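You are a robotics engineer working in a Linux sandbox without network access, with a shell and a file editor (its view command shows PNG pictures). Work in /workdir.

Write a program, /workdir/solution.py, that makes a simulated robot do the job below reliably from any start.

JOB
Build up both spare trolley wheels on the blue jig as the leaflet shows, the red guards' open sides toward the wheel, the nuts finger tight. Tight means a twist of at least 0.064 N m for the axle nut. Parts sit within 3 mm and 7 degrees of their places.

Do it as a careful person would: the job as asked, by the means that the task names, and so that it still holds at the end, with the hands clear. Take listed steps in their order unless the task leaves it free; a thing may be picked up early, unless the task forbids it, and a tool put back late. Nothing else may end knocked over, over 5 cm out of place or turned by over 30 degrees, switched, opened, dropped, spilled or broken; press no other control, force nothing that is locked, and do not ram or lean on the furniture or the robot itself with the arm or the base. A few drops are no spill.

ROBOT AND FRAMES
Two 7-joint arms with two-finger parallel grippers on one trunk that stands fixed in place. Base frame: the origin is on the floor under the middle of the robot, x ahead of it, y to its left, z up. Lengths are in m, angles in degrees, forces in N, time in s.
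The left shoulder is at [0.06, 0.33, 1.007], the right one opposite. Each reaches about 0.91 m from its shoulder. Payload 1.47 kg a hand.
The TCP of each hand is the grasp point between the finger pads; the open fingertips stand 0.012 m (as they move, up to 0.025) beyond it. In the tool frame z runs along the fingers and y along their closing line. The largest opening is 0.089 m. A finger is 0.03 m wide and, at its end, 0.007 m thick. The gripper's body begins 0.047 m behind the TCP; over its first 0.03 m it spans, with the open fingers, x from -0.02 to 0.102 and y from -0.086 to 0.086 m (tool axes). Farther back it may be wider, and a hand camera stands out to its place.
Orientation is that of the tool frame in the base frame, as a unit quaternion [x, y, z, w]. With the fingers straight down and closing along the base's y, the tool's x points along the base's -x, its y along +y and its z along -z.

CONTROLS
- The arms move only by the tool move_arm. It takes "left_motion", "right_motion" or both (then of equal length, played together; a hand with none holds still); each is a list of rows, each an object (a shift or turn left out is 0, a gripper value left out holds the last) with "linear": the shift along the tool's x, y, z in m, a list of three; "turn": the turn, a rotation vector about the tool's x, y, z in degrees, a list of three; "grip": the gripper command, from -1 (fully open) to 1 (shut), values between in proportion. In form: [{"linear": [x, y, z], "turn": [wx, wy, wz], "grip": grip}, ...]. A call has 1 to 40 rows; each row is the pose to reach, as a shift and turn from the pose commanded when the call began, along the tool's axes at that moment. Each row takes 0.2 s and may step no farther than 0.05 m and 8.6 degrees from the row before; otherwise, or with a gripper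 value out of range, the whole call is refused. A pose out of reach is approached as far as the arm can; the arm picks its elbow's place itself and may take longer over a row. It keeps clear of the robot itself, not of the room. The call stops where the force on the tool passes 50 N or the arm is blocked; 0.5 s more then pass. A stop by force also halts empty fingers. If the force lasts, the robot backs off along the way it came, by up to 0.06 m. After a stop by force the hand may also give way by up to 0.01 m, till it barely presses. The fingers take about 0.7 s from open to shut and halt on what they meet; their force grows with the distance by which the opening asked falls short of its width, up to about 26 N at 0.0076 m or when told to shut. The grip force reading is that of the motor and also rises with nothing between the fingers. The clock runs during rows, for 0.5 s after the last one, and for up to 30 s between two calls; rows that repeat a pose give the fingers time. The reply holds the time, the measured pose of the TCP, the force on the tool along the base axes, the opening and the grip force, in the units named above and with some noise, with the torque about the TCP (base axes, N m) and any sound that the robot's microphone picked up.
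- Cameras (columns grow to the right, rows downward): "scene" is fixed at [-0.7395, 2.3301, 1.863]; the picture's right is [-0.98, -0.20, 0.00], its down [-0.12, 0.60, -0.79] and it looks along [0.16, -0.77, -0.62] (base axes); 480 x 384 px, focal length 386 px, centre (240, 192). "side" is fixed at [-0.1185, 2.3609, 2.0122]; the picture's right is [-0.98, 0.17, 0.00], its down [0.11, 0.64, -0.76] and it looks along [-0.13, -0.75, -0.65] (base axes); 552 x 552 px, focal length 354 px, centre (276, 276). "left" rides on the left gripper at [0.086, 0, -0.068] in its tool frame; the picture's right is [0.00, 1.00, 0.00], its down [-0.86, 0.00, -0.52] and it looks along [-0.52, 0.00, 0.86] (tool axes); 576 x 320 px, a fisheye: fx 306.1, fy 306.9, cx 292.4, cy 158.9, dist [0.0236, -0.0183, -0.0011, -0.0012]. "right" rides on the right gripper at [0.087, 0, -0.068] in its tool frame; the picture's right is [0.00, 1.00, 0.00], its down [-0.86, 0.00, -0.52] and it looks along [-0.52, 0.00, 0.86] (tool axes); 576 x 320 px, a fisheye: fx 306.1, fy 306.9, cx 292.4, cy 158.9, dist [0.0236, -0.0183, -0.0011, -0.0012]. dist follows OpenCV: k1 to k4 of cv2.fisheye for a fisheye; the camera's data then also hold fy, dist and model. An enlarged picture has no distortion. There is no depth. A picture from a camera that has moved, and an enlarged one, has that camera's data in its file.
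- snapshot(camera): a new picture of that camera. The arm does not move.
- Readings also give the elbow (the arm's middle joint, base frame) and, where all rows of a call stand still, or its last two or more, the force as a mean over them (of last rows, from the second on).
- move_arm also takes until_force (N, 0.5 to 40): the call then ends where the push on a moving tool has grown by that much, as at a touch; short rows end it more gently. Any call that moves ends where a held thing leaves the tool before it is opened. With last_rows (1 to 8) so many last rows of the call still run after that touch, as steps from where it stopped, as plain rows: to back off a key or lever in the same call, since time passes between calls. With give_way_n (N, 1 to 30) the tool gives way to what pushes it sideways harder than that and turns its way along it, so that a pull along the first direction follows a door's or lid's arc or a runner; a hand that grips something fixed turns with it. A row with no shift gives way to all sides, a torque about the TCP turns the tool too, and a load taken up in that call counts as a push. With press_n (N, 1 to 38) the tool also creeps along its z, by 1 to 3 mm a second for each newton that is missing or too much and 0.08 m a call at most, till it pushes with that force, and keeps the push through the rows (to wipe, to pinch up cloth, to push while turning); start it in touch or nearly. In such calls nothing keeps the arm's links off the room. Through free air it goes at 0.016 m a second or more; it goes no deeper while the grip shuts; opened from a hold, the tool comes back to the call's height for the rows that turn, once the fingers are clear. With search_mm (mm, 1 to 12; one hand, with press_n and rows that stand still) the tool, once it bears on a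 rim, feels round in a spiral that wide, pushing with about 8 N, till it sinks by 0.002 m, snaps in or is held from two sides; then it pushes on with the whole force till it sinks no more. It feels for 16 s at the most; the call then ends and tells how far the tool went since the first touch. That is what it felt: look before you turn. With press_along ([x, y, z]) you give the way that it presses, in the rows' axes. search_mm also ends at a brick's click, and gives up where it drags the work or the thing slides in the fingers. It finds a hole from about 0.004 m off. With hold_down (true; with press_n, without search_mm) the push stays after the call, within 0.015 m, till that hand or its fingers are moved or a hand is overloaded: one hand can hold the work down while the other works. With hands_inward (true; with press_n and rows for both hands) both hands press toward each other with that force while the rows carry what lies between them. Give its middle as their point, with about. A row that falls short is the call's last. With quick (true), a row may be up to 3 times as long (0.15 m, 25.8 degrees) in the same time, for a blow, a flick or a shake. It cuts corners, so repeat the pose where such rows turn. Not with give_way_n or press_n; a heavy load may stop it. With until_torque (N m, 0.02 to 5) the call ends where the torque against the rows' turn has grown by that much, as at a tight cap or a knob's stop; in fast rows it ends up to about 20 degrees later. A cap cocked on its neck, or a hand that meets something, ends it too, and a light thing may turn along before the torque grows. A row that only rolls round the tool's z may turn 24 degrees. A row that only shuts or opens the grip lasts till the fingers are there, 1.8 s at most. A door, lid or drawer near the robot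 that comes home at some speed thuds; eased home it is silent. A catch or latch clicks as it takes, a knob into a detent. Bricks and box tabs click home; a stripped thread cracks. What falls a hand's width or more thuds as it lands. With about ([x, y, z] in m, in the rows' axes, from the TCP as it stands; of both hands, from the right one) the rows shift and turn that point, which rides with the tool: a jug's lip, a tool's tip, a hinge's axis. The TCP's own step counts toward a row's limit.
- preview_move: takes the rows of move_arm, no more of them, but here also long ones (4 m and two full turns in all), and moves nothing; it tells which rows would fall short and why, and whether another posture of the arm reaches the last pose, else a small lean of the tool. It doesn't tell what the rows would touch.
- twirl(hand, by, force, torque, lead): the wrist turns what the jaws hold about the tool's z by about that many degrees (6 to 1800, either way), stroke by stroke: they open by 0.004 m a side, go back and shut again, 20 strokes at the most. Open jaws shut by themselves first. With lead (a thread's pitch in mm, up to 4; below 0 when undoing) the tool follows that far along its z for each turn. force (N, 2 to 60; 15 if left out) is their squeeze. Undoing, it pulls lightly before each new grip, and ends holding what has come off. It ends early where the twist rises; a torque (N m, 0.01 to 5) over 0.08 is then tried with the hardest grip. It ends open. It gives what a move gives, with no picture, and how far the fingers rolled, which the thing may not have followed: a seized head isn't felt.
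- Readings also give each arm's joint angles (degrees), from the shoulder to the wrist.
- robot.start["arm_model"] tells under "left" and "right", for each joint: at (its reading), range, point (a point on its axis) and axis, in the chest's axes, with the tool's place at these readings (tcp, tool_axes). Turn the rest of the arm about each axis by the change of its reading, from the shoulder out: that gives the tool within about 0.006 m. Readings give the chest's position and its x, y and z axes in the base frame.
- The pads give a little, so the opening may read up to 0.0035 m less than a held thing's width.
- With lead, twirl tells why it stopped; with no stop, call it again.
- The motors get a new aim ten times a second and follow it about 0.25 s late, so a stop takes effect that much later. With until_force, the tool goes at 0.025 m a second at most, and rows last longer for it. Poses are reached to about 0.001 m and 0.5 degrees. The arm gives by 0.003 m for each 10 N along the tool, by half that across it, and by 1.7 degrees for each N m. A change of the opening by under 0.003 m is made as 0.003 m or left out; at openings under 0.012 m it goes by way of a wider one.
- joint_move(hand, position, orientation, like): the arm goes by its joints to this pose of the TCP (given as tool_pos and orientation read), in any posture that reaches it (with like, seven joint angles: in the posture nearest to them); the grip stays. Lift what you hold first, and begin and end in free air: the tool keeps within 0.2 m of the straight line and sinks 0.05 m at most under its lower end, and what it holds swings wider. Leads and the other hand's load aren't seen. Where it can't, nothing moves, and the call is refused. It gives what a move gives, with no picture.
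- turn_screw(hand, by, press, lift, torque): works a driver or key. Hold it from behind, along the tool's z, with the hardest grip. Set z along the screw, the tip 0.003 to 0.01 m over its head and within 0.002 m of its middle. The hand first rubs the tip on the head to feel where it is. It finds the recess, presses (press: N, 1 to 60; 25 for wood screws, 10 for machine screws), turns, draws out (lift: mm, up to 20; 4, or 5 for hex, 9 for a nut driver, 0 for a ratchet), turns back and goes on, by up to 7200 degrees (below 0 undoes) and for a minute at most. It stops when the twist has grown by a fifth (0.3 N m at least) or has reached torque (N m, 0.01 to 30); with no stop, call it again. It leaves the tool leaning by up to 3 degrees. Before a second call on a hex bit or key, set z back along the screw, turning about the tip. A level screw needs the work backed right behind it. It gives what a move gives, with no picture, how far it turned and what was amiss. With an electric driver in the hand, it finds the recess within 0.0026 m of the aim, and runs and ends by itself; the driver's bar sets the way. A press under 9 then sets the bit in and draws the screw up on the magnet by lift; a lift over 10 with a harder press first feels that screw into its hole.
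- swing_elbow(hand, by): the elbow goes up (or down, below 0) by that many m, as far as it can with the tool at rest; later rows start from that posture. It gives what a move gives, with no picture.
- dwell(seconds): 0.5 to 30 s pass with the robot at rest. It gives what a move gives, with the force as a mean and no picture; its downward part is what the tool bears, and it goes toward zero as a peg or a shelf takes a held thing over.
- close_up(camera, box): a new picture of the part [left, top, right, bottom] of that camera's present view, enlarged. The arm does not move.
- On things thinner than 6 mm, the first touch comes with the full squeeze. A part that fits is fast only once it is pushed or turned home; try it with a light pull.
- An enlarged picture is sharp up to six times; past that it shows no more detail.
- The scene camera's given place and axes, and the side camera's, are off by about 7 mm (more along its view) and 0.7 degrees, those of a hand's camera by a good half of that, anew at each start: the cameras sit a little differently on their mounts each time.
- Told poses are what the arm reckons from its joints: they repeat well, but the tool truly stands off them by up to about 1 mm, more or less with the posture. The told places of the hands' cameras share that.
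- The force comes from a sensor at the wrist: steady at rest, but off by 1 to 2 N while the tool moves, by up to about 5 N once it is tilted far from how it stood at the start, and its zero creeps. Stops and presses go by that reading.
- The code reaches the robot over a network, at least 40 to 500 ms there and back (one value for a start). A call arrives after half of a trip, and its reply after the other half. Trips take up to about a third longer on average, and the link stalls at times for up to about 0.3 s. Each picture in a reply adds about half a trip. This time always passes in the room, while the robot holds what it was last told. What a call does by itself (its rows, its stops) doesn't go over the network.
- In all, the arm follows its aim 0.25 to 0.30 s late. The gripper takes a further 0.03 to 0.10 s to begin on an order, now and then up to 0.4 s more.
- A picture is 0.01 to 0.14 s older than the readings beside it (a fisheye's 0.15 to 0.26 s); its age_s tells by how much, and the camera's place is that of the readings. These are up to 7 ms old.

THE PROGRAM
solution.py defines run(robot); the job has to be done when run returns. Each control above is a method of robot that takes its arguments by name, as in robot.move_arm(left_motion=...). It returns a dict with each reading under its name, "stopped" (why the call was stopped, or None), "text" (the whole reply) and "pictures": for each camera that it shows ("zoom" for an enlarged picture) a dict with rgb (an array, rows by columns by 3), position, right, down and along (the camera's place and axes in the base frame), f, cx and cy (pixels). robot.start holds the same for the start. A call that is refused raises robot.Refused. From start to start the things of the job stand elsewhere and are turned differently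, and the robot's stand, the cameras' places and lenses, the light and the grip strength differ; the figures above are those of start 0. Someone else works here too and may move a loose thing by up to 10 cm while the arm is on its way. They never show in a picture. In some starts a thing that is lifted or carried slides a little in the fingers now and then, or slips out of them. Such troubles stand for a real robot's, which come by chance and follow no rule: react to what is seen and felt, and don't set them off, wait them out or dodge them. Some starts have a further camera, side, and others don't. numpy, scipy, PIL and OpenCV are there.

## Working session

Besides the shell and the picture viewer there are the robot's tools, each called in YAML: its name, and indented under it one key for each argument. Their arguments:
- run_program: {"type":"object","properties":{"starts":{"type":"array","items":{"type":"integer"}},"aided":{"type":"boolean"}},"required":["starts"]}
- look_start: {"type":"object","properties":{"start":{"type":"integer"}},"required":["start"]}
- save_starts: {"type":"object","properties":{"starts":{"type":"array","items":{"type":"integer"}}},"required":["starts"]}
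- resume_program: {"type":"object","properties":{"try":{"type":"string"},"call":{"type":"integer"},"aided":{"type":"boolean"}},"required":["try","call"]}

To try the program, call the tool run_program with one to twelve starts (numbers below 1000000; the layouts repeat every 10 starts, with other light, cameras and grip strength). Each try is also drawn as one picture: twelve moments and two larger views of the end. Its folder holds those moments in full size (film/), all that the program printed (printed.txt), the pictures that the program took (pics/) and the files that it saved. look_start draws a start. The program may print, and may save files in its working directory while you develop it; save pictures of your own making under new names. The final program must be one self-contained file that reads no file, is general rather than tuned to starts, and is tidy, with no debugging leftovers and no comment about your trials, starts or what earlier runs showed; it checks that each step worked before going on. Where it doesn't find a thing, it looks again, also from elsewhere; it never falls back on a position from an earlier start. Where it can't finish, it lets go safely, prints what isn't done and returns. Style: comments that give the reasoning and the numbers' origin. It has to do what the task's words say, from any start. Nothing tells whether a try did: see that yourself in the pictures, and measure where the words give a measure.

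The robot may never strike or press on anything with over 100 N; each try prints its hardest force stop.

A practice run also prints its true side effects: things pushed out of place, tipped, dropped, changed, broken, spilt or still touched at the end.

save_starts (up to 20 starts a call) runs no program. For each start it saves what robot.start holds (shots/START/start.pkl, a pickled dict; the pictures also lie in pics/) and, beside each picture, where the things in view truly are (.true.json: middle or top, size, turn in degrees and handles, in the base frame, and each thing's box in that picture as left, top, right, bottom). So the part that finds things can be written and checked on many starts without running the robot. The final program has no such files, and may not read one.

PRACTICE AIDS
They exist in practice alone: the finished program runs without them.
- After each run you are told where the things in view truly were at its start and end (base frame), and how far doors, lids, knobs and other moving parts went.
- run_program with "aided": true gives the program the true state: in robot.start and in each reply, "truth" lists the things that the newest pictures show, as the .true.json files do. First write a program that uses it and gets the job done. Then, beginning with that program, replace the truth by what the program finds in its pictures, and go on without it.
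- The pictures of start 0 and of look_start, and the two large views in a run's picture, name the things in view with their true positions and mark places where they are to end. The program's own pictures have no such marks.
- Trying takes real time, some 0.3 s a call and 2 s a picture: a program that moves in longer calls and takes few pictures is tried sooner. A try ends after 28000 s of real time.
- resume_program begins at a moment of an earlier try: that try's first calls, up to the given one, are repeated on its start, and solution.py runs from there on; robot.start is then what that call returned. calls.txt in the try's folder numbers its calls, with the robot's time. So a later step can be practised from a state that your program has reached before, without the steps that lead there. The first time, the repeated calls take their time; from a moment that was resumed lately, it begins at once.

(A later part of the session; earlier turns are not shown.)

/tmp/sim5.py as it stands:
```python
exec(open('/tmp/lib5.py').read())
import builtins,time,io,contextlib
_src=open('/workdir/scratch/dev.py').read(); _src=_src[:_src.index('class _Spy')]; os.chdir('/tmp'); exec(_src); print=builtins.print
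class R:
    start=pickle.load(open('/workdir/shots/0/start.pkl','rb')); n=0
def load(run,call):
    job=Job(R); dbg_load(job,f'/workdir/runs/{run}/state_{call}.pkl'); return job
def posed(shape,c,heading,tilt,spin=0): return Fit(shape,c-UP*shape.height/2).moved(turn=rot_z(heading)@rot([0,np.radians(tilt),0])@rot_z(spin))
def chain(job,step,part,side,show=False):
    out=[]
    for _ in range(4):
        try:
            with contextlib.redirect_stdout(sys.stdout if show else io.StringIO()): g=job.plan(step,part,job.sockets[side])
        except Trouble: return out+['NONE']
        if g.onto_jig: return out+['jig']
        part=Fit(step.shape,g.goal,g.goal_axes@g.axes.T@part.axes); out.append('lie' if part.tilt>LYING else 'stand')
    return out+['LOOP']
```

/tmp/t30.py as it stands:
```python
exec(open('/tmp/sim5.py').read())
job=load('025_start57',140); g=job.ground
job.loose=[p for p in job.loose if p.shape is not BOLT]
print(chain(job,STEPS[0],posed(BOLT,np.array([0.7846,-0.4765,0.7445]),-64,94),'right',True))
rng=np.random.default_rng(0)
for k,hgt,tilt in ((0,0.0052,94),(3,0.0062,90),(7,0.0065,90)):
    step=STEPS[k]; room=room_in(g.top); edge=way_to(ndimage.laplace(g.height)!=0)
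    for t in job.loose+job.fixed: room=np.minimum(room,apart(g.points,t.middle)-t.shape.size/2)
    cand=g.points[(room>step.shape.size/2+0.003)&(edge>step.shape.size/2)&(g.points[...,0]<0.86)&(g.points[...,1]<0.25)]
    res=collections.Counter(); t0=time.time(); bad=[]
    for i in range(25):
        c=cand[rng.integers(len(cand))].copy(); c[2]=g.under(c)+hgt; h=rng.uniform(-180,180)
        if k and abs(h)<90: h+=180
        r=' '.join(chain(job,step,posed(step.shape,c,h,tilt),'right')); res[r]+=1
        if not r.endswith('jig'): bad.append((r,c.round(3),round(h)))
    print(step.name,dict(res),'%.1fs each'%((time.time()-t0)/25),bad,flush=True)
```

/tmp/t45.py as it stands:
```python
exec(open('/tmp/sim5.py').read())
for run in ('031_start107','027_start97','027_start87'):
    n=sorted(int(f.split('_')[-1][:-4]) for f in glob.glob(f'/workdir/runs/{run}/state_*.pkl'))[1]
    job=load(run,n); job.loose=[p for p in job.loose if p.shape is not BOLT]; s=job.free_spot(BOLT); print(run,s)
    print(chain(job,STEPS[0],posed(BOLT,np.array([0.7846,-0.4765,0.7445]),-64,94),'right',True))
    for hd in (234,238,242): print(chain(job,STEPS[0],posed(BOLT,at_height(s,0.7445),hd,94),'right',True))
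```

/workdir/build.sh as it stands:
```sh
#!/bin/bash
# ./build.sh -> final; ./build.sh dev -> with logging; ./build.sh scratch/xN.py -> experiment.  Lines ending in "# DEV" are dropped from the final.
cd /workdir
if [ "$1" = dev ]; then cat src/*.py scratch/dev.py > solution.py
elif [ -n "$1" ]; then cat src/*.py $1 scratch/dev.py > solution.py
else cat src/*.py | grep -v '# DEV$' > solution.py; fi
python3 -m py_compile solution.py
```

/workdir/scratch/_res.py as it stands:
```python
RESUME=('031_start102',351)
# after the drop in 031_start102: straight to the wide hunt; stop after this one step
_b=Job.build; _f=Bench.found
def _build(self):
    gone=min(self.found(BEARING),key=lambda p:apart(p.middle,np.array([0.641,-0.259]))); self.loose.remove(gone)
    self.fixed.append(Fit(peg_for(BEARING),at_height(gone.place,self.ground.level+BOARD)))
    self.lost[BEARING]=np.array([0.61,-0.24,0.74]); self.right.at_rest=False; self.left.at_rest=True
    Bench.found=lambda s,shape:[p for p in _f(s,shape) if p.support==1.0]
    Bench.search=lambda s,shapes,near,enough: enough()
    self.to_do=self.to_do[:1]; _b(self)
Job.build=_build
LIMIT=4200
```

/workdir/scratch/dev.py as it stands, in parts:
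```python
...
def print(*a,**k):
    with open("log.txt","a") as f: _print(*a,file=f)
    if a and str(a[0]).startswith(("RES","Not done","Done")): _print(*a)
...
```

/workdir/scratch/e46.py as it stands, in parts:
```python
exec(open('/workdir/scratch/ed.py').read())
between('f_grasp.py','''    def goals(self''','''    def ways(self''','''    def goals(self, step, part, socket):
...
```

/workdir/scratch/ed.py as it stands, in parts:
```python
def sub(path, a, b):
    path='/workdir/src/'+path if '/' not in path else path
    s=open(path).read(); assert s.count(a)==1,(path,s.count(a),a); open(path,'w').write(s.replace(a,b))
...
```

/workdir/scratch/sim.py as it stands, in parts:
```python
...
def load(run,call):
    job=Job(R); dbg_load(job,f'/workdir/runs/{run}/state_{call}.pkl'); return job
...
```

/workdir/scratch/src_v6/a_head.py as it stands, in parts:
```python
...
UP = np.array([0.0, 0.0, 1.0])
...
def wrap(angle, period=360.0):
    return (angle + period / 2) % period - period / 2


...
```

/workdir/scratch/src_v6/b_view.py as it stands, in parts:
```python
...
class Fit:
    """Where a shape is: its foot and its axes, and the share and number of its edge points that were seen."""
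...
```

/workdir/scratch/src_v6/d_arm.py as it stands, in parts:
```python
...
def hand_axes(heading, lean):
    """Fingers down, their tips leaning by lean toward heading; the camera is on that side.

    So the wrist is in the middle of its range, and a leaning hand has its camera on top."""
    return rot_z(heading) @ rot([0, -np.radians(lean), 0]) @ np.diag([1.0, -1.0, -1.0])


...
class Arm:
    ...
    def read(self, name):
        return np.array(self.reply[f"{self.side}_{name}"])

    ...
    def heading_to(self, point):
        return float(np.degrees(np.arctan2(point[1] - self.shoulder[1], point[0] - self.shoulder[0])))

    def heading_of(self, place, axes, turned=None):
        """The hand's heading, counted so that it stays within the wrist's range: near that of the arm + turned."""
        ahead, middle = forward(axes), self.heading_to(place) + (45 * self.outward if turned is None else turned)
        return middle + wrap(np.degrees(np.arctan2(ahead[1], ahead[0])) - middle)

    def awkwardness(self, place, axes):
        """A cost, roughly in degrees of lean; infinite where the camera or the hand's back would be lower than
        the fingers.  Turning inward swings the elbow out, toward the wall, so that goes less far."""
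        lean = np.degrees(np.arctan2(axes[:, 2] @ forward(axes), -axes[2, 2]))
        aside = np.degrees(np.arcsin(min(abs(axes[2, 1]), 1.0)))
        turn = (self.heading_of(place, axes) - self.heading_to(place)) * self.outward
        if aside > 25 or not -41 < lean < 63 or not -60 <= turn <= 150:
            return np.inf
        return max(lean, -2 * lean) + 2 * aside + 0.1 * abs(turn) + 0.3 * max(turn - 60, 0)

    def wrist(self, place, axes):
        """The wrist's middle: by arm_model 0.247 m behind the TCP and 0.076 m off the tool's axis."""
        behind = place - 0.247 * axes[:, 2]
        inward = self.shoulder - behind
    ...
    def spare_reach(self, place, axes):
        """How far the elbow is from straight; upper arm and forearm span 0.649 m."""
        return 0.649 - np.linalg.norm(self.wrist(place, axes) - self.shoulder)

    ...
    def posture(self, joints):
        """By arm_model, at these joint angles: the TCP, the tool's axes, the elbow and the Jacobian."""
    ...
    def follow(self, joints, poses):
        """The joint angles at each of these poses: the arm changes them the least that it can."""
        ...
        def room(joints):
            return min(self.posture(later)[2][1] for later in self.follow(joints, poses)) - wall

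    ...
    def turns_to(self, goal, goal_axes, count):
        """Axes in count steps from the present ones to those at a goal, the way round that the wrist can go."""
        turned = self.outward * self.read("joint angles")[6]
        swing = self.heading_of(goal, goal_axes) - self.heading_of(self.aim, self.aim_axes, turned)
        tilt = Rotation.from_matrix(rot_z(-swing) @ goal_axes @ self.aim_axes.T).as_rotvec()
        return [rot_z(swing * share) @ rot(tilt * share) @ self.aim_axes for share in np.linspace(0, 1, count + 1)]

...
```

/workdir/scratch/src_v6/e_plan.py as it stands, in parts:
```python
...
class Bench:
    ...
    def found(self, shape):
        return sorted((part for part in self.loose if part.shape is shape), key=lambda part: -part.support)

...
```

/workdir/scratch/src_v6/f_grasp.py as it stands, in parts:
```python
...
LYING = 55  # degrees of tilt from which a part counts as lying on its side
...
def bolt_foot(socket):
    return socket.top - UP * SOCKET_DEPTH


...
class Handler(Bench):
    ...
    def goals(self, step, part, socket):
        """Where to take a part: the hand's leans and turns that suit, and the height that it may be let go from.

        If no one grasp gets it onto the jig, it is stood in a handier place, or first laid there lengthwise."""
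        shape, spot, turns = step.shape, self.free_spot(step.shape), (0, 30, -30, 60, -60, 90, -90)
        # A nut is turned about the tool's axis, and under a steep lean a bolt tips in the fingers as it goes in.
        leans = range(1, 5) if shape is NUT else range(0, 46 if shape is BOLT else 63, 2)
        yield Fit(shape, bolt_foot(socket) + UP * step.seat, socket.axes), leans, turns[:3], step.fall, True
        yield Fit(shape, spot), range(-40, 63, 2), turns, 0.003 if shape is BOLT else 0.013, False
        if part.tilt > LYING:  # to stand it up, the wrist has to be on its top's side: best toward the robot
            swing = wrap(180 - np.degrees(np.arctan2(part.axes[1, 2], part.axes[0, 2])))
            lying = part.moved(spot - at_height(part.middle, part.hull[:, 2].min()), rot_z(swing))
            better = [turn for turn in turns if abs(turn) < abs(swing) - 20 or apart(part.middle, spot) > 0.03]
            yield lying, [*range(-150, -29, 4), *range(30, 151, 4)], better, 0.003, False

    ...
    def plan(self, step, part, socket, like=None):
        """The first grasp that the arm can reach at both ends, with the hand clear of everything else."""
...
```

```bash
cd /workdir; ls runs | tail -20; grep -n "^#4[789]\|plan\|LEANT\|STEP" runs/033*/log.txt | cut -c1-330 | tail -50; cat scratch/t41.py scratch/sim.py
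```

```text
027_start95
027_start96
027_start97
028_start87
029_start87
030_start87
031_start100
031_start101
031_start102
031_start103
031_start104
031_start105
031_start106
031_start107
031_start108
031_start109
031_start110
031_start111
032_start102
033_start102
2:STEP upper bearing left
171:   plan right turn -12 lean -0 awk 9; end turn -24 lean -0 lie [18.6 -0.  20.2]
182:#470 t1396 move_arm right {'until_force': 4} [0.5449, -0.1188, 0.7734] F [1.7, 2.2, 0.5] op 0.0213 g 28.2 J [ 34  29 -10 113   2  41  24] E-0.234 stopped in row 21 (right hand): the force on the tool changed by as much as was asked; the commanded pose now lies on the row's line, as far along as the tool got
183:#471 t1397 move_arm right  [0.5449, -0.1188, 0.7733] F [1.8, 2.5, -0.1] op 0.0313 g 0.1 J [ 34  29 -10 113   2  41  24] E-0.234 
184:#472 t1399 move_arm right  [0.5443, -0.1187, 0.8505] F [2.1, 2.3, 0.1] op 0.0313 g 0.0 J [ 34  20 -10 111   0  51  24] E-0.253 
185:STEP upper bearing left
186:#473 t1401 move_arm right  [0.556, -0.0503, 0.8977] F [2.1, 2.3, -0.3] op 0.0887 g 0.0 J [ 37  22  -8 101   2  56  28] E-0.243 
187:#475 t1404 move_arm right  [0.5552, -0.1906, 0.8978] F [2.2, 2.3, -0.2] op 0.0887 g 0.1 J [ 27  12 -12 115   3  51  14] E-0.290 
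194:#477 t1423 move_arm right  [0.5552, -0.1905, 0.8977] F [2.1, 2.3, -0.2] op 0.0887 g 0.0 J [ 27  12 -12 115   3  51  14] E-0.290 
195:#479 t1426 move_arm right  [0.5564, -0.0503, 0.8972] F [2.0, 2.5, -0.4] op 0.0887 g 0.1 J [ 35  21  -6 101   2  55  28] E-0.245 
197:   plan right turn -26 lean 58 awk 65; end turn 58 lean -34 stand [-7.8  0.  26.8]
198:#481 t1431 move_arm right  [0.5592, -0.3299, 1.0198] F [2.1, 2.5, -0.1] op 0.0887 g 0.1 J [ 17   4 -17 104   1  72  -1] E-0.325 
199:#482 t1432 joint_move right  [0.5593, -0.3301, 1.0197] F [2.0, 2.5, -0.1] op 0.0887 g 0.1 J [ 17   4 -17 104   1  72  -1] E-0.325 
200:#483 t1435 move_arm right  [0.5445, -0.1172, 0.7934] F [1.5, 2.8, -0.3] op 0.032 g 0.0 J [  26   21    6  135 -130   42  154] E-0.257 
201:#484 t1438 move_arm right {'until_force': 6} [0.5447, -0.1194, 0.7727] F [1.3, 3.0, -0.2] op 0.032 g 0.0 J [  26   24    6  134 -132   44  157] E-0.251 
202:#485 t1440 move_arm right  [0.5447, -0.1194, 0.7727] F [1.4, 2.7, 0.2] op 0.0216 g 27.7 J [  26   24    6  134 -132   44  157] E-0.251 
204:#486 t1441 move_arm right {'until_force': 15} [0.5445, -0.1191, 0.7864] F [1.4, 2.8, -0.5] op 0.0216 g 28.1 J [  26   22    6  135 -131   42  155] E-0.256 
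206:RES LEANT 487 ['the right forearm leant on something, up to 41 N', 'hardest press of base, trunk or arm so far: 36 N', 'stops so far: 1', 'stopped in row 11 (right hand): the arm was blocked; the commanded pose is now the measured one']
207:#487 t1446 move_arm right  [0.5627, -0.1123, 0.8121] F [2.0, 2.7, -0.2] op 0.0216 g 27.9 J [-26  30  48 122 -40  28  11] E-0.372 the right forearm leant on something, up to 41 N hardest press of base, trunk or arm so far: 36 N stops so far: 1 stopped in row 11 (right hand): the arm was blocked; the commanded pose is now the 
210:#488 t1447 move_arm right {'until_force': 15} [0.5626, -0.1124, 0.8259] F [1.9, 2.3, -0.4] op 0.0216 g 27.5 J [-28  29  51 122 -38  29  10] E-0.372 hardest press of base, trunk or arm so far: 36 N stops so far: 1
211:#489 t1448 joint_move right  [0.5629, -0.1125, 0.8261] F [2.1, 2.8, -0.3] op 0.0216 g 28.3 J [-17  24  40 123 -25  26   1] E-0.344 hardest press of base, trunk or arm so far: 36 N stops so far: 1
212:#490 t1450 joint_move right  [0.5631, -0.1121, 0.826] F [2.2, 2.5, 0.4] op 0.0216 g 28.2 J [ -8  21  30 124 -17  24  -5] E-0.324 hardest press of base, trunk or arm so far: 36 N stops so far: 1
218:#491 t1453 move_arm right  [0.5814, -0.1085, 0.7808] F [1.3, 5.1, 3.1] op 0.0216 g 27.4 J [ 16  68  18  44 -15 104   6] E-0.235 hardest press of base, trunk or arm so far: 36 N stops so far: 1
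223:#492 t1454 move_arm right {'until_force': 4} [0.5812, -0.1094, 0.7781] F [2.8, 4.7, 1.2] op 0.0216 g 27.5 J [ 16  68  18  44 -15 104   6] E-0.235 hardest press of base, trunk or arm so far: 36 N stops so far: 1 stopped in row 5 (right hand): the force on the tool changed by as much as was asked; the commanded pose now lies o
228:#493 t1456 move_arm right  [0.5812, -0.1103, 0.7787] F [2.3, 5.1, 2.2] op 0.0316 g 0.1 J [ 16  68  18  44 -15 104   6] E-0.236 hardest press of base, trunk or arm so far: 36 N stops so far: 1
229:#494 t1458 move_arm right  [0.5804, -0.1111, 0.8496] F [2.5, 2.8, -0.3] op 0.0316 g 0.2 J [ 17  66  18  35 -14 114   5] E-0.230 hardest press of base, trunk or arm so far: 36 N stops so far: 1
230:#495 t1459 move_arm right  [0.5805, -0.1114, 0.8759] F [2.1, 2.8, -0.2] op 0.0316 g 0.1 J [ 20  69  13  25 -11 121   3] E-0.220 right hand out of reach, approached as far as the arm can: row 2 (row 2: the arm is stretched; short by 0.023 m and 0.0 degrees) hardest press of base, trunk or arm so far: 36 N stops so far: 1
231:STEP upper bearing left
232:   plan left turn 0 lean 0 awk 1; end turn 0 lean 0 jig [ 0.  -0.  27.7]
233:#496 t1462 move_arm right  [0.5597, -0.3303, 1.0192] F [1.8, 2.8, -0.4] op 0.0316 g 0.0 J [ -2   4   2 103   0  73   0] E-0.331 hardest press of base, trunk or arm so far: 36 N stops so far: 1
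234:#497 t1463 joint_move right  [0.56, -0.3297, 1.0202] F [2.1, 2.7, 0.3] op 0.0316 g 0.1 J [ 12   4 -13 103   1  73  -1] E-0.326 hardest press of base, trunk or arm so far: 36 N stops so far: 1
235:#498 t1468 move_arm left  [0.5347, -0.0946, 0.8109] F [-0.1, -0.3, -0.4] op 0.0308 g 0.1 J [ 26  44  22  82 -19  57  11] E0.208 hardest press of base, trunk or arm so far: 36 N stops so far: 1
240:   plan left turn -0 lean 0 awk 1; end turn 0 lean 0 jig [-0.   0.  27.7]
exec(open('/workdir/scratch/sim.py').read())
job=load('031_start102',351); arm=job.right
J0=np.array([10,4,-10,103,1,72,-1.]); J1=np.array([-31,29,57,156,47,-47,-35.])
p0,a0,e0,_=arm.posture(J0); p1,a1,e1,_=arm.posture(J1); print(p0,e0,p1,e1, arm.spare_reach(p1,a1))
class Rb:
    pass
arm.aim,arm.aim_axes=p0,a0
arm.reply=dict(arm.reply); arm.reply['right_joint angles']=J0
got=[]
arm.tuck_elbow=lambda poses: got.append(poses); arm.play=lambda *a,**k: None
try: arm.travel(p1,a1,0.85)
except Trouble: pass
for j,(p,a) in zip(arm.follow(J0,got[0]),got[0]): print(p.round(3),j.round(),arm.posture(j)[2].round(3),round(arm.spare_reach(p,a),3))
exec(open('/workdir/scratch/lib.py').read())
import builtins,time,io,contextlib
_src=open('/workdir/scratch/dev.py').read(); _src=_src[:_src.index('class _Spy')]; os.chdir('/tmp'); exec(_src); print=builtins.print
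class R:
    start=pickle.load(open('/workdir/shots/0/start.pkl','rb')); n=0
def load(run,call):
    job=Job(R); dbg_load(job,f'/workdir/runs/{run}/state_{call}.pkl'); return job
def posed(shape,c,heading,tilt,spin=0): return Fit(shape,c-UP*shape.height/2).moved(turn=rot_z(heading)@rot([0,np.radians(tilt),0])@rot_z(spin))
def chain(job,step,part,side,show=False):
    out=[]
    for _ in range(4):
        try:
            with contextlib.redirect_stdout(sys.stdout if show else io.StringIO()): g=job.plan(step,part,job.sockets[side])
        except Trouble: return out+['NONE']
        if g.onto_jig: return out+['jig']
        part=Fit(step.shape,g.goal,g.goal_axes@g.axes.T@part.axes); out.append('lie' if part.tilt>LYING else 'stand')
    return out+['LOOP']
```

```bash
cd /workdir; cat > scratch/t47.py <<'E'
exec(open('/workdir/scratch/sim.py').read())
job=load('031_start102',351); arm=job.right
J0=np.array([26,22,6,135,-131,42,155.])
p0,a0,e0,_=arm.posture(J0); print(p0,e0)
J1=np.array([-26,30,48,122,-40,28,11.]); p1,a1,e1,_=arm.posture(J1); print(p1,e1, arm.heading_of(p1,a1)-arm.heading_to(p1), np.degrees(np.arcsin(a1[2,0])))
arm.aim,arm.aim_axes=p0,a0
arm.reply=dict(arm.reply); arm.reply['right_joint angles']=J0
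goal=np.array([0.58,-0.11,0.81]); ga=hand_axes(arm.heading_to(goal)+58,-34)
n=int(np.degrees(Rotation.from_matrix(ga@a0.T).magnitude())/7)+1
T=arm.turns_to(goal,ga,n); P=np.linspace(p0+[0,0,.025],goal,n+1)
for k,j in enumerate(arm.follow(J0,list(zip(P,T)))): print(k,j.round(),arm.posture(j)[2].round(3),round(arm.heading_of(P[k],T[k])-arm.heading_to(P[k])),np.degrees(np.arcsin(T[k][2,0])).round())
E
python3 scratch/t47.py; grep -h "stand" runs/02[67]*/log.txt runs/031*/log.txt | cut -c1-120
```

```text
[ 0.54234722 -0.11979566  0.78406262] [ 0.19978084 -0.25581295  1.25899772]
[ 0.56412883 -0.12046323  0.81107903] [ 0.23613723 -0.37259864  1.24307027] 15.66972289247678 14.38758549949112
0 [  26.   18.    6.  136. -128.   39.  152.] [ 0.183 -0.265  1.27 ] -25 58.0
1 [  23.   17.    5.  134. -132.   29.  149.] [ 0.183 -0.273  1.272] -20 52.0
2 [  21.   17.    3.  130. -134.   19.  144.] [ 0.188 -0.279  1.271] -15 47.0
3 [  19.   19.    1.  126. -133.    9.  137.] [ 0.196 -0.281  1.267] -10 42.0
4 [  23.   21.   -7.  122. -124.   -1.  124.] [ 0.203 -0.275  1.262] -5 36.0
5 [  48.   28.  -37.  118. -110.  -19.  112.] [ 0.201 -0.222  1.246] 0 31.0
6 [  54.   37.  -48.  108. -116.  -33.  119.] [ 0.212 -0.186  1.219] 4 25.0
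7 [  53.   44.  -50.   99. -121.  -43.  122.] [ 0.228 -0.172  1.195] 9 20.0
8 [  51.   50.  -51.   89. -125.  -52.  125.] [ 0.245 -0.164  1.17 ] 14 15.0
9 [  49.   56.  -51.   78. -128.  -60.  126.] [ 0.263 -0.162  1.145] 19 9.0
10 [  46.   62.  -52.   66. -131.  -69.  128.] [ 0.281 -0.164  1.116] 24 4.0
11 [  41.   69.  -52.   52. -133.  -77.  130.] [ 0.301 -0.173  1.083] 29 -2.0
12 [  34.   79.  -56.   27. -130.  -90.  135.] [ 0.329 -0.204  1.032] 34 -7.0
13 [  55.   76.  -80.   68. -116.  -87.  109.] [ 0.265 -0.123  1.069] 39 -12.0
14 [  38.   88.  -99.   27.  -98. -105.  121.] [ 0.323 -0.192  1.027] 44 -18.0
15 [  28.   87. -110.    2.  -87. -108.  132.] [ 0.34  -0.235  1.039] 48 -23.0
16 [  83.  117. -125.  127.  -99. -113.   58.] [ 0.138 -0.063  0.901] 53 -29.0
17 [  56.  107. -126.   65.  -92. -111.   89.] [ 0.257 -0.115  0.949] 58 -34.0
   plan right turn -105 lean 11 awk 36; end turn 0 lean 12 stand [-8.2  0.  27. ]
   plan right turn 6 lean 54 awk 55; end turn 58 lean -40 stand [ 1.5 -0.  36.9]
   plan right turn 42 lean 54 awk 58; end turn -88 lean -40 stand [ 0.7  0.  37.5]
   plan right turn 38 lean 54 awk 58; end turn 58 lean -40 stand [ 0.7  0.  37.5]
   plan right turn 38 lean 54 awk 58; end turn -88 lean -40 stand [ 0.7  0.  37.5]
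   plan left turn -14 lean 62 awk 68; end turn 88 lean -28 stand [-8.9  0.  26. ]
   plan right turn -10 lean 40 awk 41; end turn 58 lean -32 stand [-9.7  0.  26.5]
   plan right turn 42 lean 54 awk 58; end turn -88 lean -40 stand [ 0.7  0.  37.5]
```

```bash
cd /workdir; cat scratch/t30.py scratch/t44.py scratch/t45.py scratch/x46.py scratch/res.sh; grep -h -A12 "plan.*stand" runs/02[67]*/log.txt runs/031*/log.txt | grep "plan\|^#" | sed -E 's/\[0\.[0-9]+, .*J/J/' | cut -c1-110 | head -70
```

```text
exec(open('/workdir/scratch/sim.py').read())
job=load('025_start57',140); g=job.ground
job.loose=[p for p in job.loose if p.shape is not BOLT]
print(chain(job,STEPS[0],posed(BOLT,np.array([0.7846,-0.4765,0.7445]),-64,94),'right',True))
rng=np.random.default_rng(0)
for k,hgt,tilt in ((0,0.0052,94),(3,0.0062,90),(7,0.0065,90)):
    step=STEPS[k]; room=room_in(g.top); edge=way_to(ndimage.laplace(g.height)!=0)
    for t in job.loose+job.fixed: room=np.minimum(room,apart(g.points,t.middle)-t.shape.size/2)
    cand=g.points[(room>step.shape.size/2+0.003)&(edge>step.shape.size/2)&(g.points[...,0]<0.86)&(g.points[...,1]<0.25)]
    res=collections.Counter(); t0=time.time(); bad=[]
    for i in range(25):
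        c=cand[rng.integers(len(cand))].copy(); c[2]=g.under(c)+hgt; h=rng.uniform(-180,180)
        if k and abs(h)<90: h+=180
        r=' '.join(chain(job,step,posed(step.shape,c,h,tilt),'right')); res[r]+=1
        if not r.endswith('jig'): bad.append((r,c.round(3),round(h)))
    print(step.name,dict(res),'%.1fs each'%((time.time()-t0)/25),bad,flush=True)
exec(open('/workdir/scratch/sim.py').read())
job=load('031_start102',351); print(job.free_spot(BEARING))
f=posed(BEARING,np.array([0.52,-0.1,0.7505]),270,90)
for _ in range(3):
    g=job.plan(STEPS[5],f,job.sockets['left']); f=Fit(BEARING,g.goal,g.goal_axes@g.axes.T@f.axes); print(f.middle,f.axes[:,2].round(2))
    if f.tilt<50: break
s=job.free_spot(BEARING)
for hd in range(90,271,15):
    t=time.time(); f=posed(BEARING,at_height(s,0.7505),hd,90); print(hd,end=' '); job.plan(STEPS[5],f,job.sockets['left'])
exec(open('/workdir/scratch/sim.py').read())
for run in ('031_start107','027_start97','027_start87'):
    n=sorted(int(f.split('_')[-1][:-4]) for f in glob.glob(f'/workdir/runs/{run}/state_*.pkl'))[1]
    job=load(run,n); job.loose=[p for p in job.loose if p.shape is not BOLT]; s=job.free_spot(BOLT); print(run,s)
    print(chain(job,STEPS[0],posed(BOLT,np.array([0.7846,-0.4765,0.7445]),-64,94),'right',True))
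    for hd in (234,238,242): print(chain(job,STEPS[0],posed(BOLT,at_height(s,0.7445),hd,94),'right',True))
# after the drop in 031_start102: straight to the wide hunt; stop after this one step
_b=Job.build; _f=Bench.found
def _build(self):
    gone=min(self.found(BEARING),key=lambda p:apart(p.middle,np.array([0.641,-0.259]))); self.loose.remove(gone)
    self.fixed.append(Fit(peg_for(BEARING),at_height(gone.place,self.ground.level+BOARD)))
    self.lost[BEARING]=np.array([0.61,-0.24,0.74]); self.right.at_rest=False; self.left.at_rest=True
    Bench.found=lambda s,shape:[p for p in _f(s,shape) if p.support==1.0]
    Bench.search=lambda s,shapes,near,enough: enough()
    self.to_do=self.to_do[:1]; _b(self)
Job.build=_build
LIMIT=4200
#!/bin/bash
# scratch/res.sh RUN CALL [extra.py] : build a program that resumes from a saved state
cd /workdir; echo "RESUME=('$1',$2)" > scratch/_res.py; [ -n "$3" ] && cat $3 >> scratch/_res.py; ./build.sh scratch/_res.py
   plan right turn -105 lean 11 awk 36; end turn 0 lean 12 stand [-8.2  0.  27. ]
#551 t1546 move_arm right  J [ 18   4 -19 103   2  73  -2] E-0.324 
#552 t1546 joint_move right  J [ 18   5 -19 103   2  73  -1] E-0.323 
#553 t1550 move_arm right  J [ 35  48 -22  82   7  57 104] E-0.204 
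#554 t1552 move_arm right {'until_force': 6} J [ 35  49 -22  82   8  55 104] E-0.203 
#555 t1554 move_arm right  J [ 35  49 -22  82   8  56 104] E-0.203 
#556 t1555 move_arm right {'until_force': 15} J [ 35  47 -23  82   7  57 104] E-0.204 
#557 t1560 move_arm right  J [ 17  23   5 123  -4  22   3] E-0.277 
#558 t1566 move_arm right {'until_force': 4} J [ 18  26   5 123  -5  19   4] E-0.272 stopped in row 21 (right 
   plan right turn 6 lean 54 awk 55; end turn 58 lean -40 stand [ 1.5 -0.  36.9]
#231 t562 move_arm right  J [ 17   4 -18 104   2  72  -2] E-0.324 
#232 t563 joint_move right  J [ 18   4 -18 103   2  72  -1] E-0.324 
#233 t567 move_arm right  J [  61   25  -37  136  160   33 -153] E-0.205 
#234 t569 move_arm right {'until_force': 6} J [  60   28  -37  136  162   36 -152] E-0.194 
#235 t571 move_arm right  J [  60   28  -37  136  162   36 -152] E-0.194 
#236 t572 move_arm right {'until_force': 15} J [  61   25  -37  136  161   33 -152] E-0.203 
#237 t576 move_arm right  J [ 62  58 -39  75   2  81 -53] E-0.108 
#238 t581 move_arm right {'until_force': 4} J [ 61  60 -38  74   2  80 -52] E-0.106 stopped in row 20 (right h
   plan right turn 42 lean 54 awk 58; end turn -88 lean -40 stand [ 0.7  0.  37.5]
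#147 t451 move_arm right  J [ 36   5 -38 103   4  73  -3] E-0.316 
#148 t452 joint_move right  J [ 27   5 -29 103   3  73  -2] E-0.320 
#149 t456 move_arm right  J [  33   27  -23  128  108   50 -144] E-0.252 
#150 t458 move_arm right {'until_force': 6} J [  32   30  -22  128  110   51 -146] E-0.248 
#151 t460 move_arm right  J [  32   30  -22  128  110   51 -146] E-0.248 
#152 t461 move_arm right {'until_force': 15} J [  32   27  -23  128  108   50 -144] E-0.252 
#153 t467 move_arm right  J [ 39  45 -42  98  66  82  36] E-0.209 
#154 t472 move_arm right {'until_force': 4} J [ 38  48 -40  98  68  80  35] E-0.207 stopped in row 22 (right h
#155 t473 move_arm right  J [ 38  48 -40  98  68  80  35] E-0.207 
#156 t474 move_arm right  J [ 40  38 -43  98  61  84  41] E-0.222 
   plan right turn 0 lean 0 awk 1; end turn -16 lean 0 jig [ 0.   0.  48.2]
   plan right turn 38 lean 54 awk 58; end turn 58 lean -40 stand [ 0.7  0.  37.5]
#143 t394 move_arm right  J [ 36   5 -38 104   3  72  -3] E-0.317 
#144 t396 joint_move right  J [ 20   4 -21 103   2  72  -1] E-0.323 
#145 t400 move_arm right  J [  26   25  -15  130  112   45 -147] E-0.266 
#146 t402 move_arm right {'until_force': 6} J [  26   28  -15  129  114   46 -149] E-0.262 
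#147 t403 move_arm right  J [  26   28  -15  129  114   46 -149] E-0.262 
#148 t405 move_arm right {'until_force': 15} J [  26   25  -15  130  112   45 -147] E-0.266 
#149 t409 move_arm right  J [ 60  58 -38  74   1  81 -52] E-0.111 
#150 t414 move_arm right {'until_force': 4} J [ 60  60 -37  74   1  80 -52] E-0.109 stopped in row 22 (right h
   plan right turn 38 lean 54 awk 58; end turn -88 lean -40 stand [ 0.7  0.  37.5]
#149 t472 move_arm right  J [ 41   5 -42 104   4  72  -3] E-0.314 
#150 t473 joint_move right  J [ 24   4 -25 104   2  72  -2] E-0.322 
#151 t477 move_arm right  J [  30   25  -18  130  112   46 -146] E-0.260 
#152 t479 move_arm right {'until_force': 6} J [  29   28  -18  129  114   47 -148] E-0.255 
#153 t480 move_arm right  J [  29   28  -18  129  114   47 -148] E-0.255 
#154 t481 move_arm right {'until_force': 15} J [  30   26  -18  130  112   46 -146] E-0.260 
#155 t487 move_arm right  J [ 38  45 -41  98  66  81  36] E-0.212 
#156 t492 move_arm right {'until_force': 4} J [ 37  47 -39  98  67  80  35] E-0.210 stopped in row 22 (right h
#157 t493 move_arm right  J [ 37  47 -39  98  67  80  35] E-0.210 
#158 t494 move_arm right  J [ 39  38 -42  98  61  84  41] E-0.225 
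   plan right turn -0 lean 0 awk 0; end turn -15 lean 0 jig [ 0.   0.  48.2]
   plan left turn -14 lean 62 awk 68; end turn 88 lean -28 stand [-8.9  0.  26. ]
#408 t1020 move_arm right  J [ 17   4 -18 103   1  72  -1] E-0.324 
#409 t1021 joint_move right  J [ 17   4 -18 103   1  72  -1] E-0.324 
#410 t1027 move_arm left  J [ 37  64   9  84 -32 -30   7] E0.150 
#411 t1030 move_arm left {'until_force': 6} J [ 38  67   9  82 -32 -31   6] E0.147 
#412 t1031 move_arm left  J [ 38  67   9  82 -32 -31   6] E0.147 
#413 t1033 move_arm left {'until_force': 15} J [ 37  65   9  84 -32 -30   6] E0.149 
#414 t1038 move_arm left  J [ 38  59 -12  61  40  72  62] E0.167 
#415 t1042 move_arm left {'until_force': 4} J [ 38  60 -12  60  40  71  62] E0.166 stopped in row 13 (left han
#416 t1043 move_arm left  J [ 38  60 -12  60  40  71  62] E0.166 
#417 t1044 move_arm left  J [ 38  54 -12  59  38  78  66] E0.175 
   plan right turn 1 lean -0 awk 0; end turn 0 lean 0 jig [ 0.   0.  27.7]
   plan right turn -10 lean 40 awk 41; end turn 58 lean -32 stand [-9.7  0.  26.5]
#429 t1180 move_arm right  J [ 31   5 -32 103   3  73  -2] E-0.319 
#430 t1182 joint_move right  J [ 21   4 -22 103   2  73  -2] E-0.323 
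#431 t1183 joint_move right  J [ 10   4 -10 103   1  72  -1] E-0.327 
#432 t1188 move_arm right  J [-31  29  57 156  47 -47 -35] E-0.379 
#433 t1190 move_arm right {'until_force': 6} J [-29  34  54 155  43 -52 -35] E-0.385 the right forearm leant o
#434 t1192 move_arm right  J [-29  34  54 155  43 -52 -35] E-0.385 the right forearm leant on something, up to
```

```bash
cd /workdir; cat scratch/ed.py; cat > scratch/e47.py <<'E'
exec(open('/workdir/scratch/ed.py').read())
sub('d_arm','''        if aside > 25 or not -41 < lean < 63 or not -60 <= turn <= 150:
            return np.inf
''','''        if aside > 25 or not -41 < lean < 63 or not -60 <= turn <= 150:
            return np.inf
        # A hand that leans more than the forearm (by the lengths of the links) rolls the wrist over.  Unless it
        # is turned inward, that throws the elbow outward, for which the right arm has no room.
        if self.side == "right" and turn > -5 and lean > 80 - 110 * np.sqrt(max(self.spare_reach(place, axes), 0)):
            return np.inf
''')
sub('f_grasp','''        if part.tilt > LYING:  # to stand it up, the wrist has to be on its top's side: best toward the robot
            swing = wrap(180 - np''','''        if part.tilt > LYING:  # to stand it up, the hand comes from its top's side: best the right one, turned inward
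            swing = wrap(240 - np''')
E
python3 scratch/e47.py; diff -r src scratch/src_v6; (time python3 scratch/t44.py; python3 scratch/t45.py) 2>&1 | cut -c1-150
```

```text
def sub(path, a, b):
    path='/workdir/src/'+path if '/' not in path else path
    s=open(path).read(); assert s.count(a)==1,(path,s.count(a),a); open(path,'w').write(s.replace(a,b))
def between(path, a, b, new):
    """replace from the start of a up to (not including) b"""
    path='/workdir/src/'+path if '/' not in path else path
    s=open(path).read(); assert s.count(a)==1,(path,s.count(a),a); i=s.index(a); j=s.index(b,i+1) if b else len(s); open(path,'w').write(s[:i]+new+s[j:])
[ 0.56       -0.12        0.73935054]
   plan left turn -46 lean 0 awk 5; end turn -47 lean 0 lie [-18.6   0.   20.2]
[ 0.56       -0.12        0.75035054] [-0. -1.  0.]
   plan right turn -111 lean 0 awk 27; end turn -142 lean 0 lie [-18.6   0.   20.2]
[ 0.56       -0.12        0.75035054] [-0.5  -0.87  0.  ]
   plan right turn 38 lean 56 awk 60; end turn 58 lean -34 stand [-7.9  0.  26.7]
[ 0.56       -0.12        0.74285054] [ 0. -0.  1.]
90    plan left turn -49 lean 62 awk 67; end turn 88 lean -28 stand [-8.9  0.  26. ]
105    plan left turn -34 lean 62 awk 65; end turn 88 lean -28 stand [-8.9  0.  26. ]
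120    plan left turn -18 lean 62 awk 64; end turn 88 lean -28 stand [-8.9  0.  26. ]
135    plan left turn -3 lean 62 awk 62; end turn 88 lean -28 stand [-8.9 -0.  26. ]
150    plan right turn -54 lean 56 awk 61; end turn 58 lean -34 stand [-7.9 -0.  26.7]
165    plan right turn -39 lean 56 awk 60; end turn 58 lean -34 stand [-7.9 -0.  26.7]
180    plan right turn -23 lean 56 awk 58; end turn 58 lean -34 stand [-7.9  0.  26.7]
195    plan right turn -8 lean 56 awk 57; end turn 58 lean -34 stand [-7.9  0.  26.7]
210    plan right turn 7 lean 56 awk 57; end turn 58 lean -34 stand [-7.9  0.  26.7]
225    plan right turn 23 lean 56 awk 58; end turn 58 lean -34 stand [-7.9  0.  26.7]
240    plan right turn 38 lean 56 awk 60; end turn 58 lean -34 stand [-7.9  0.  26.7]
255    plan right turn 53 lean 56 awk 61; end turn 58 lean -34 stand [-7.9  0.  26.7]
270    plan right turn -111 lean 0 awk 27; end turn -142 lean 0 lie [-18.6   0.   20.2]

real	0m52.445s
user	0m51.810s
sys	0m0.107s
031_start107 [ 0.56       -0.12        0.73996738]
   plan right turn -53 lean 28 awk 33; end turn -143 lean 28 lie [-30.  -0.  12.]
   plan right turn 38 lean 54 awk 58; end turn -58 lean -40 stand [ 7.   0.  43.4]
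   plan right turn 0 lean -0 awk 0; end turn 10 lean -0 jig [-0.   0.  48.2]
['lie', 'stand', 'jig']
   plan right turn 32 lean 54 awk 57; end turn -87 lean -40 stand [-0.1  0.  38.1]
   plan right turn 0 lean -0 awk 0; end turn -20 lean -0 jig [ 0.   0.  48.2]
['stand', 'jig']
   plan right turn 36 lean 54 awk 58; end turn -87 lean -40 stand [-0.1  0.  38.1]
   plan right turn 0 lean 0 awk 0; end turn -20 lean 0 jig [-0.   0.  48.2]
['stand', 'jig']
   plan right turn 40 lean 54 awk 58; end turn -87 lean -40 stand [-0.1 -0.  38.1]
   plan right turn 0 lean -0 awk 0; end turn -20 lean -0 jig [ 0.   0.  48.2]
['stand', 'jig']
027_start97 [ 0.56       -0.12        0.74012795]
   plan right turn -53 lean 28 awk 33; end turn -143 lean 28 lie [-30.  -0.  12.]
   plan right turn 38 lean 54 awk 58; end turn -58 lean -40 stand [ 7.   0.  43.4]
   plan right turn 0 lean -0 awk 0; end turn 15 lean -0 jig [-0.   0.  48.2]
['lie', 'stand', 'jig']
   plan right turn 32 lean 54 awk 57; end turn -87 lean -40 stand [-0.1  0.  38.1]
   plan right turn 0 lean -0 awk 0; end turn -15 lean -0 jig [ 0.   0.  48.2]
['stand', 'jig']
   plan right turn 36 lean 54 awk 58; end turn -87 lean -40 stand [-0.1  0.  38.1]
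   plan right turn 0 lean 0 awk 0; end turn -15 lean 0 jig [-0.   0.  48.2]
['stand', 'jig']
   plan right turn 40 lean 54 awk 58; end turn -87 lean -40 stand [-0.1 -0.  38.1]
   plan right turn 0 lean -0 awk 0; end turn -15 lean -0 jig [ 0.   0.  48.2]
['stand', 'jig']
027_start87 [ 0.56       -0.12        0.73985136]
   plan right turn -53 lean 28 awk 33; end turn -143 lean 28 lie [-30.  -0.  12.]
   plan right turn 38 lean 54 awk 58; end turn -58 lean -40 stand [ 7.   0.  43.4]
   plan right turn 0 lean -0 awk 0; end turn 14 lean -0 jig [-0.   0.  48.2]
['lie', 'stand', 'jig']
   plan right turn 32 lean 54 awk 57; end turn -58 lean -40 stand [ 5.4  0.  44.6]
   plan right turn 0 lean 0 awk 0; end turn 14 lean 0 jig [ 0.   0.  48.2]
['stand', 'jig']
   plan right turn 36 lean 54 awk 58; end turn -58 lean -40 stand [ 5.4  0.  44.6]
   plan right turn 0 lean 0 awk 0; end turn 14 lean 0 jig [ 0.   0.  48.2]
['stand', 'jig']
   plan right turn 40 lean 54 awk 58; end turn -58 lean -40 stand [ 5.4  0.  44.6]
   plan right turn 0 lean 0 awk 0; end turn 14 lean 0 jig [ 0.   0.  48.2]
['stand', 'jig']Traceback (most recent call last):
  File "/workdir/scratch/e47.py", line 2, in <module>
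    sub('d_arm','''        if aside > 25 or not -41 < lean < 63 or not -60 <= turn <= 150:
    ~~~^^^^^^^^^^^^^^^^^^^^^^^^^^^^^^^^^^^^^^^^^^^^^^^^^^^^^^^^^^^^^^^^^^^^^^^^^^^^^^^^^^^
                return np.inf
                ^^^^^^^^^^^^^
    ...<5 lines>...
                return np.inf
                ^^^^^^^^^^^^^
    ''')
    ^^^^
  File "<string>", line 3, in sub
FileNotFoundError: [Errno 2] No such file or directory: '/workdir/src/d_arm'
```

```bash
cd /workdir; sed -i "s/sub('d_arm'/sub('d_arm.py'/; s/sub('f_grasp'/sub('f_grasp.py'/" scratch/e47.py; python3 scratch/e47.py; diff -r src scratch/src_v6; (python3 scratch/t44.py; python3 scratch/t45.py | head -16) 2>&1 | cut -c1-150
```

```text
diff -r src/d_arm.py scratch/src_v6/d_arm.py
117,120d116
<         # A hand that leans more than the forearm (by the lengths of the links) rolls the wrist over.  Unless it
<         # is turned inward, that throws the elbow outward, for which the right arm has no room.
<         if self.side == "right" and turn > -5 and lean > 80 - 110 * np.sqrt(max(self.spare_reach(place, axes), 0)):
<             return np.inf
diff -r src/f_grasp.py scratch/src_v6/f_grasp.py
79,80c79,80
<         if part.tilt > LYING:  # to stand it up, the hand comes from its top's side: best the right one, turned inward
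<             swing = wrap(240 - np.degrees(np.arctan2(part.axes[1, 2], part.axes[0, 2])))
---
>         if part.tilt > LYING:  # to stand it up, the wrist has to be on its top's side: best toward the robot
>             swing = wrap(180 - np.degrees(np.arctan2(part.axes[1, 2], part.axes[0, 2])))
[ 0.56       -0.12        0.73935054]
   plan left turn -46 lean 0 awk 5; end turn -47 lean 0 lie [-18.6   0.   20.2]
[ 0.56       -0.12        0.75035054] [-0. -1.  0.]
   plan right turn -111 lean 0 awk 27; end turn -142 lean 0 lie [-18.6   0.   20.2]
[ 0.56       -0.12        0.75035054] [-0.5  -0.87  0.  ]
   plan right turn 38 lean 56 awk 60; end turn 58 lean -34 stand [-7.9  0.  26.7]
[ 0.56       -0.12        0.74285054] [-0.  0.  1.]
90    plan left turn -49 lean 62 awk 67; end turn 88 lean -28 stand [-8.9  0.  26. ]
105    plan left turn -34 lean 62 awk 65; end turn 88 lean -28 stand [-8.9  0.  26. ]
120    plan left turn -18 lean 62 awk 64; end turn 88 lean -28 stand [-8.9  0.  26. ]
135    plan left turn -3 lean 62 awk 62; end turn 88 lean -28 stand [-8.9 -0.  26. ]
150    plan left turn 12 lean 62 awk 63; end turn 88 lean -28 stand [-8.9  0.  26. ]
165    plan left turn 28 lean 62 awk 65; end turn 88 lean -28 stand [-8.9 -0.  26. ]
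180    plan left turn 43 lean 62 awk 66; end turn 88 lean -28 stand [-8.9  0.  26. ]
195    plan left turn 58 lean 62 awk 68; end turn 88 lean -28 stand [-8.9  0.  26. ]
210    plan right turn 7 lean 56 awk 57; end turn 58 lean -34 stand [-7.9  0.  26.7]
225    plan right turn 23 lean 56 awk 58; end turn 58 lean -34 stand [-7.9  0.  26.7]
240    plan right turn 38 lean 56 awk 60; end turn 58 lean -34 stand [-7.9  0.  26.7]
255    plan right turn 53 lean 56 awk 61; end turn 58 lean -34 stand [-7.9  0.  26.7]
270    plan right turn -111 lean 0 awk 27; end turn -142 lean 0 lie [-18.6   0.   20.2]
031_start107 [ 0.56       -0.12        0.73996738]
   plan right turn -53 lean 28 awk 33; end turn -143 lean 28 lie [-30.  -0.  12.]
   plan right turn 38 lean 54 awk 58; end turn -58 lean -40 stand [ 7.   0.  43.4]
   plan right turn 0 lean 0 awk 0; end turn 10 lean 0 jig [-0.   0.  48.2]
['lie', 'stand', 'jig']
   plan right turn 32 lean 54 awk 57; end turn -87 lean -40 stand [-0.1  0.  38.1]
   plan right turn 0 lean -0 awk 0; end turn -20 lean -0 jig [ 0.   0.  48.2]
['stand', 'jig']
   plan right turn 36 lean 54 awk 58; end turn -87 lean -40 stand [-0.1  0.  38.1]
   plan right turn 0 lean 0 awk 0; end turn -20 lean 0 jig [-0.   0.  48.2]
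['stand', 'jig']
   plan right turn 40 lean 54 awk 58; end turn -87 lean -40 stand [-0.1 -0.  38.1]
   plan right turn 0 lean -0 awk 0; end turn -20 lean -0 jig [ 0.   0.  48.2]
['stand', 'jig']
027_start97 [ 0.56       -0.12        0.74012795]
   plan right turn -53 lean 28 awk 33; end turn -143 lean 28 lie [-30.  -0.  12.]
```

```bash
cd /workdir; time python3 scratch/t30.py 2>&1 | cut -c1-600
```

```text
   plan right turn -53 lean 28 awk 33; end turn -143 lean 28 lie [-30.  -0.  12.]
   plan right turn 38 lean 54 awk 58; end turn -58 lean -40 stand [ 7.   0.  43.4]
   plan right turn 0 lean 0 awk 0; end turn 14 lean 0 jig [-0.   0.  48.2]
['lie', 'stand', 'jig']
bolt {'NONE': 3, 'stand jig': 16, 'lie stand jig': 6} 0.7s each [('NONE', array([0.828, 0.17 , 0.745]), -83), ('NONE', array([ 0.83 , -0.074,  0.745]), 83), ('NONE', array([0.818, 0.194, 0.745]), 67)]
spacer {'stand jig': 11, 'NONE': 3, 'jig': 7, 'lie jig': 4} 0.6s each [('NONE', array([ 0.702, -0.364,  0.756]), 206), ('NONE', array([ 0.73 , -0.344,  0.756]), 141), ('NONE', array([0.83 , 0.106, 0.746]), -97)]
nut {'lie stand jig': 9, 'NONE': 8, 'stand jig': 8} 0.4s each [('NONE', array([0.652, 0.05 , 0.747]), 178), ('NONE', array([0.844, 0.232, 0.747]), 93), ('NONE', array([0.644, 0.222, 0.757]), 191), ('NONE', array([0.84 , 0.07 , 0.747]), 262), ('NONE', array([0.81 , 0.026, 0.747]), -96), ('NONE', array([0.802, 0.086, 0.747]), 96), ('NONE', array([0.704, 0.072, 0.747]), 155), ('NONE', array([ 0.69 , -0.372,  0.757]), 259)]
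real	0m45.034s
user	0m44.905s
sys	0m0.038s
```

```bash
cd /workdir; cat scratch/t43.py; grep -n "src" scratch/lib.py; grep -h "plan right" runs/031*/log.txt runs/027*/log.txt | awk '{print $5, $11}' | sort | uniq -c | sort -k1nr | head -30
```

```text
exec(open('/workdir/scratch/sim.py').read())
job=load('031_start102',351)
for c in ((0.511,-0.431),(0.51,-0.25),(0.549,-0.284),(0.52,-0.1),(0.52,0.1)):
  for hd in (0,66,90,156,246):
    t=time.time(); f=posed(BEARING,np.array([*c,0.7505]),hd,90)
    if f.axes[0,2]>0: f=posed(BEARING,np.array([*c,0.7505]),hd+180,90)
    print(c,hd,chain(job,STEPS[5],f,'left',c[1]<-0.4),round(time.time()-t,1),flush=True)
3:for _f in sorted(glob.glob(_d+'/../src/*.py')): exec(compile(open(_f).read(),_f,'exec'))
    412 lean 0
     51 lean -0
      7 lean 19
      6 lean -11
      6 lean 20
      5 lean -21
      5 lean 24
      4 lean -15
      4 lean 10
      4 lean 2
      4 lean 25
      3 lean -1
      3 lean -143
      3 lean -88
      2 lean -16
      2 lean -18
      2 lean -20
      2 lean -22
      2 lean -23
      2 lean -6
      2 lean 21
      2 lean 23
      2 lean 3
      2 lean 5
      2 lean 58
      1 lean -10
      1 lean -142
      1 lean -25
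      1 lean -26
      1 lean 14
```

```bash
cd /workdir; grep -h "plan right" runs/031*/log.txt runs/027*/log.txt | awk '{print "lean",$6, $14}' | sort | uniq -c | sort -k1nr | head -30; sed -i "s#sorted(glob.glob(_d+'/../src/\*.py'))#sorted(glob.glob(_d+'/../'+os.environ.get('SRC','src')+'/*.py'))#" scratch/lib.py; head -4 scratch/lib.py | cut -c1-200; SRC=scratch/src_v6 python3 scratch/t30.py 2>&1 | cut -c1-600
```

```text
    153 lean -0 jig
    112 lean 0 jig
     93 lean 2 jig
     88 lean 1 jig
     22 lean 4 jig
     10 lean 14 jig
     10 lean 26 jig
      8 lean 28 jig
      6 lean 10 jig
      6 lean 6 jig
      5 lean 20 jig
      4 lean 12 jig
      4 lean 16 jig
      4 lean 24 jig
      4 lean 54 stand
      4 lean 8 jig
      3 lean 22 jig
      3 lean 28 lie
      2 lean 18 jig
      2 lean 25 jig
      1 lean 16 lie
      1 lean 40 stand
      1 lean 5 jig
import glob,os,pickle,sys
_d='/workdir/scratch'
for _f in sorted(glob.glob(_d+'/../'+os.environ.get('SRC','src')+'/*.py')): exec(compile(open(_f).read(),_f,'exec'))
np.set_printoptions(suppress=True,linewidth=170)
   plan right turn -53 lean 28 awk 33; end turn -143 lean 28 lie [-30.  -0.  12.]
   plan right turn 38 lean 54 awk 58; end turn -58 lean -40 stand [ 7.   0.  43.4]
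   plan right turn 0 lean -0 awk 0; end turn 14 lean -0 jig [-0.   0.  48.2]
['lie', 'stand', 'jig']
bolt {'NONE': 3, 'stand jig': 16, 'lie stand jig': 6} 0.7s each [('NONE', array([0.828, 0.17 , 0.745]), -83), ('NONE', array([ 0.83 , -0.074,  0.745]), 83), ('NONE', array([0.818, 0.194, 0.745]), 67)]
spacer {'stand jig': 12, 'NONE': 3, 'jig': 7, 'lie stand jig': 3} 0.7s each [('NONE', array([ 0.702, -0.364,  0.756]), 206), ('NONE', array([ 0.73 , -0.344,  0.756]), 141), ('NONE', array([0.83 , 0.106, 0.746]), -97)]
nut {'lie stand jig': 7, 'NONE': 8, 'stand jig': 10} 0.4s each [('NONE', array([0.652, 0.05 , 0.747]), 178), ('NONE', array([0.844, 0.232, 0.747]), 93), ('NONE', array([0.644, 0.222, 0.757]), 191), ('NONE', array([0.84 , 0.07 , 0.747]), 262), ('NONE', array([0.81 , 0.026, 0.747]), -96), ('NONE', array([0.802, 0.086, 0.747]), 96), ('NONE', array([0.704, 0.072, 0.747]), 155), ('NONE', array([ 0.69 , -0.372,  0.757]), 259)]
```

```bash
cd /workdir; cat > scratch/t48.py <<'E'
exec(open('/workdir/scratch/sim.py').read())
for s in range(100,110):
    run='031_start%d'%s
    n=sorted(int(f.split('_')[-1][:-4]) for f in glob.glob(f'/workdir/runs/{run}/state_*.pkl'))[0]
    job=load(run,n)
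    for step,side in job.to_do:
        f=job.found(step.shape)
        if not f: print(s,step.name,side,'none'); continue
        p=f[0]; job.loose.remove(p); o=io.StringIO()
        try:
            with contextlib.redirect_stdout(o): job.plan(step,p,job.sockets[side])
        except Trouble: o.write('NONE')
        print(s,step.name,side,o.getvalue().strip().replace('-0 ','0 ').replace('-0;','0;')[:62])
        job.fixed.append(Fit(step.shape,bolt_foot(job.sockets[side])+UP*step.seat,job.sockets[side].axes))
E
(python3 scratch/t48.py > /tmp/p_new.txt &  SRC=scratch/src_v6 python3 scratch/t48.py > /tmp/p_old.txt; wait); wc -l /tmp/p_*.txt; diff /tmp/p_old.txt /tmp/p_new.txt; grep -c -i none /tmp/p_new.txt
```

```text
  160 /tmp/p_new.txt
  160 /tmp/p_old.txt
  320 total
0
```

```bash
cd /workdir; cp -r src scratch/src_v7; scratch/res.sh 031_start102 351 scratch/x46.py
```

```text
(no output)
```

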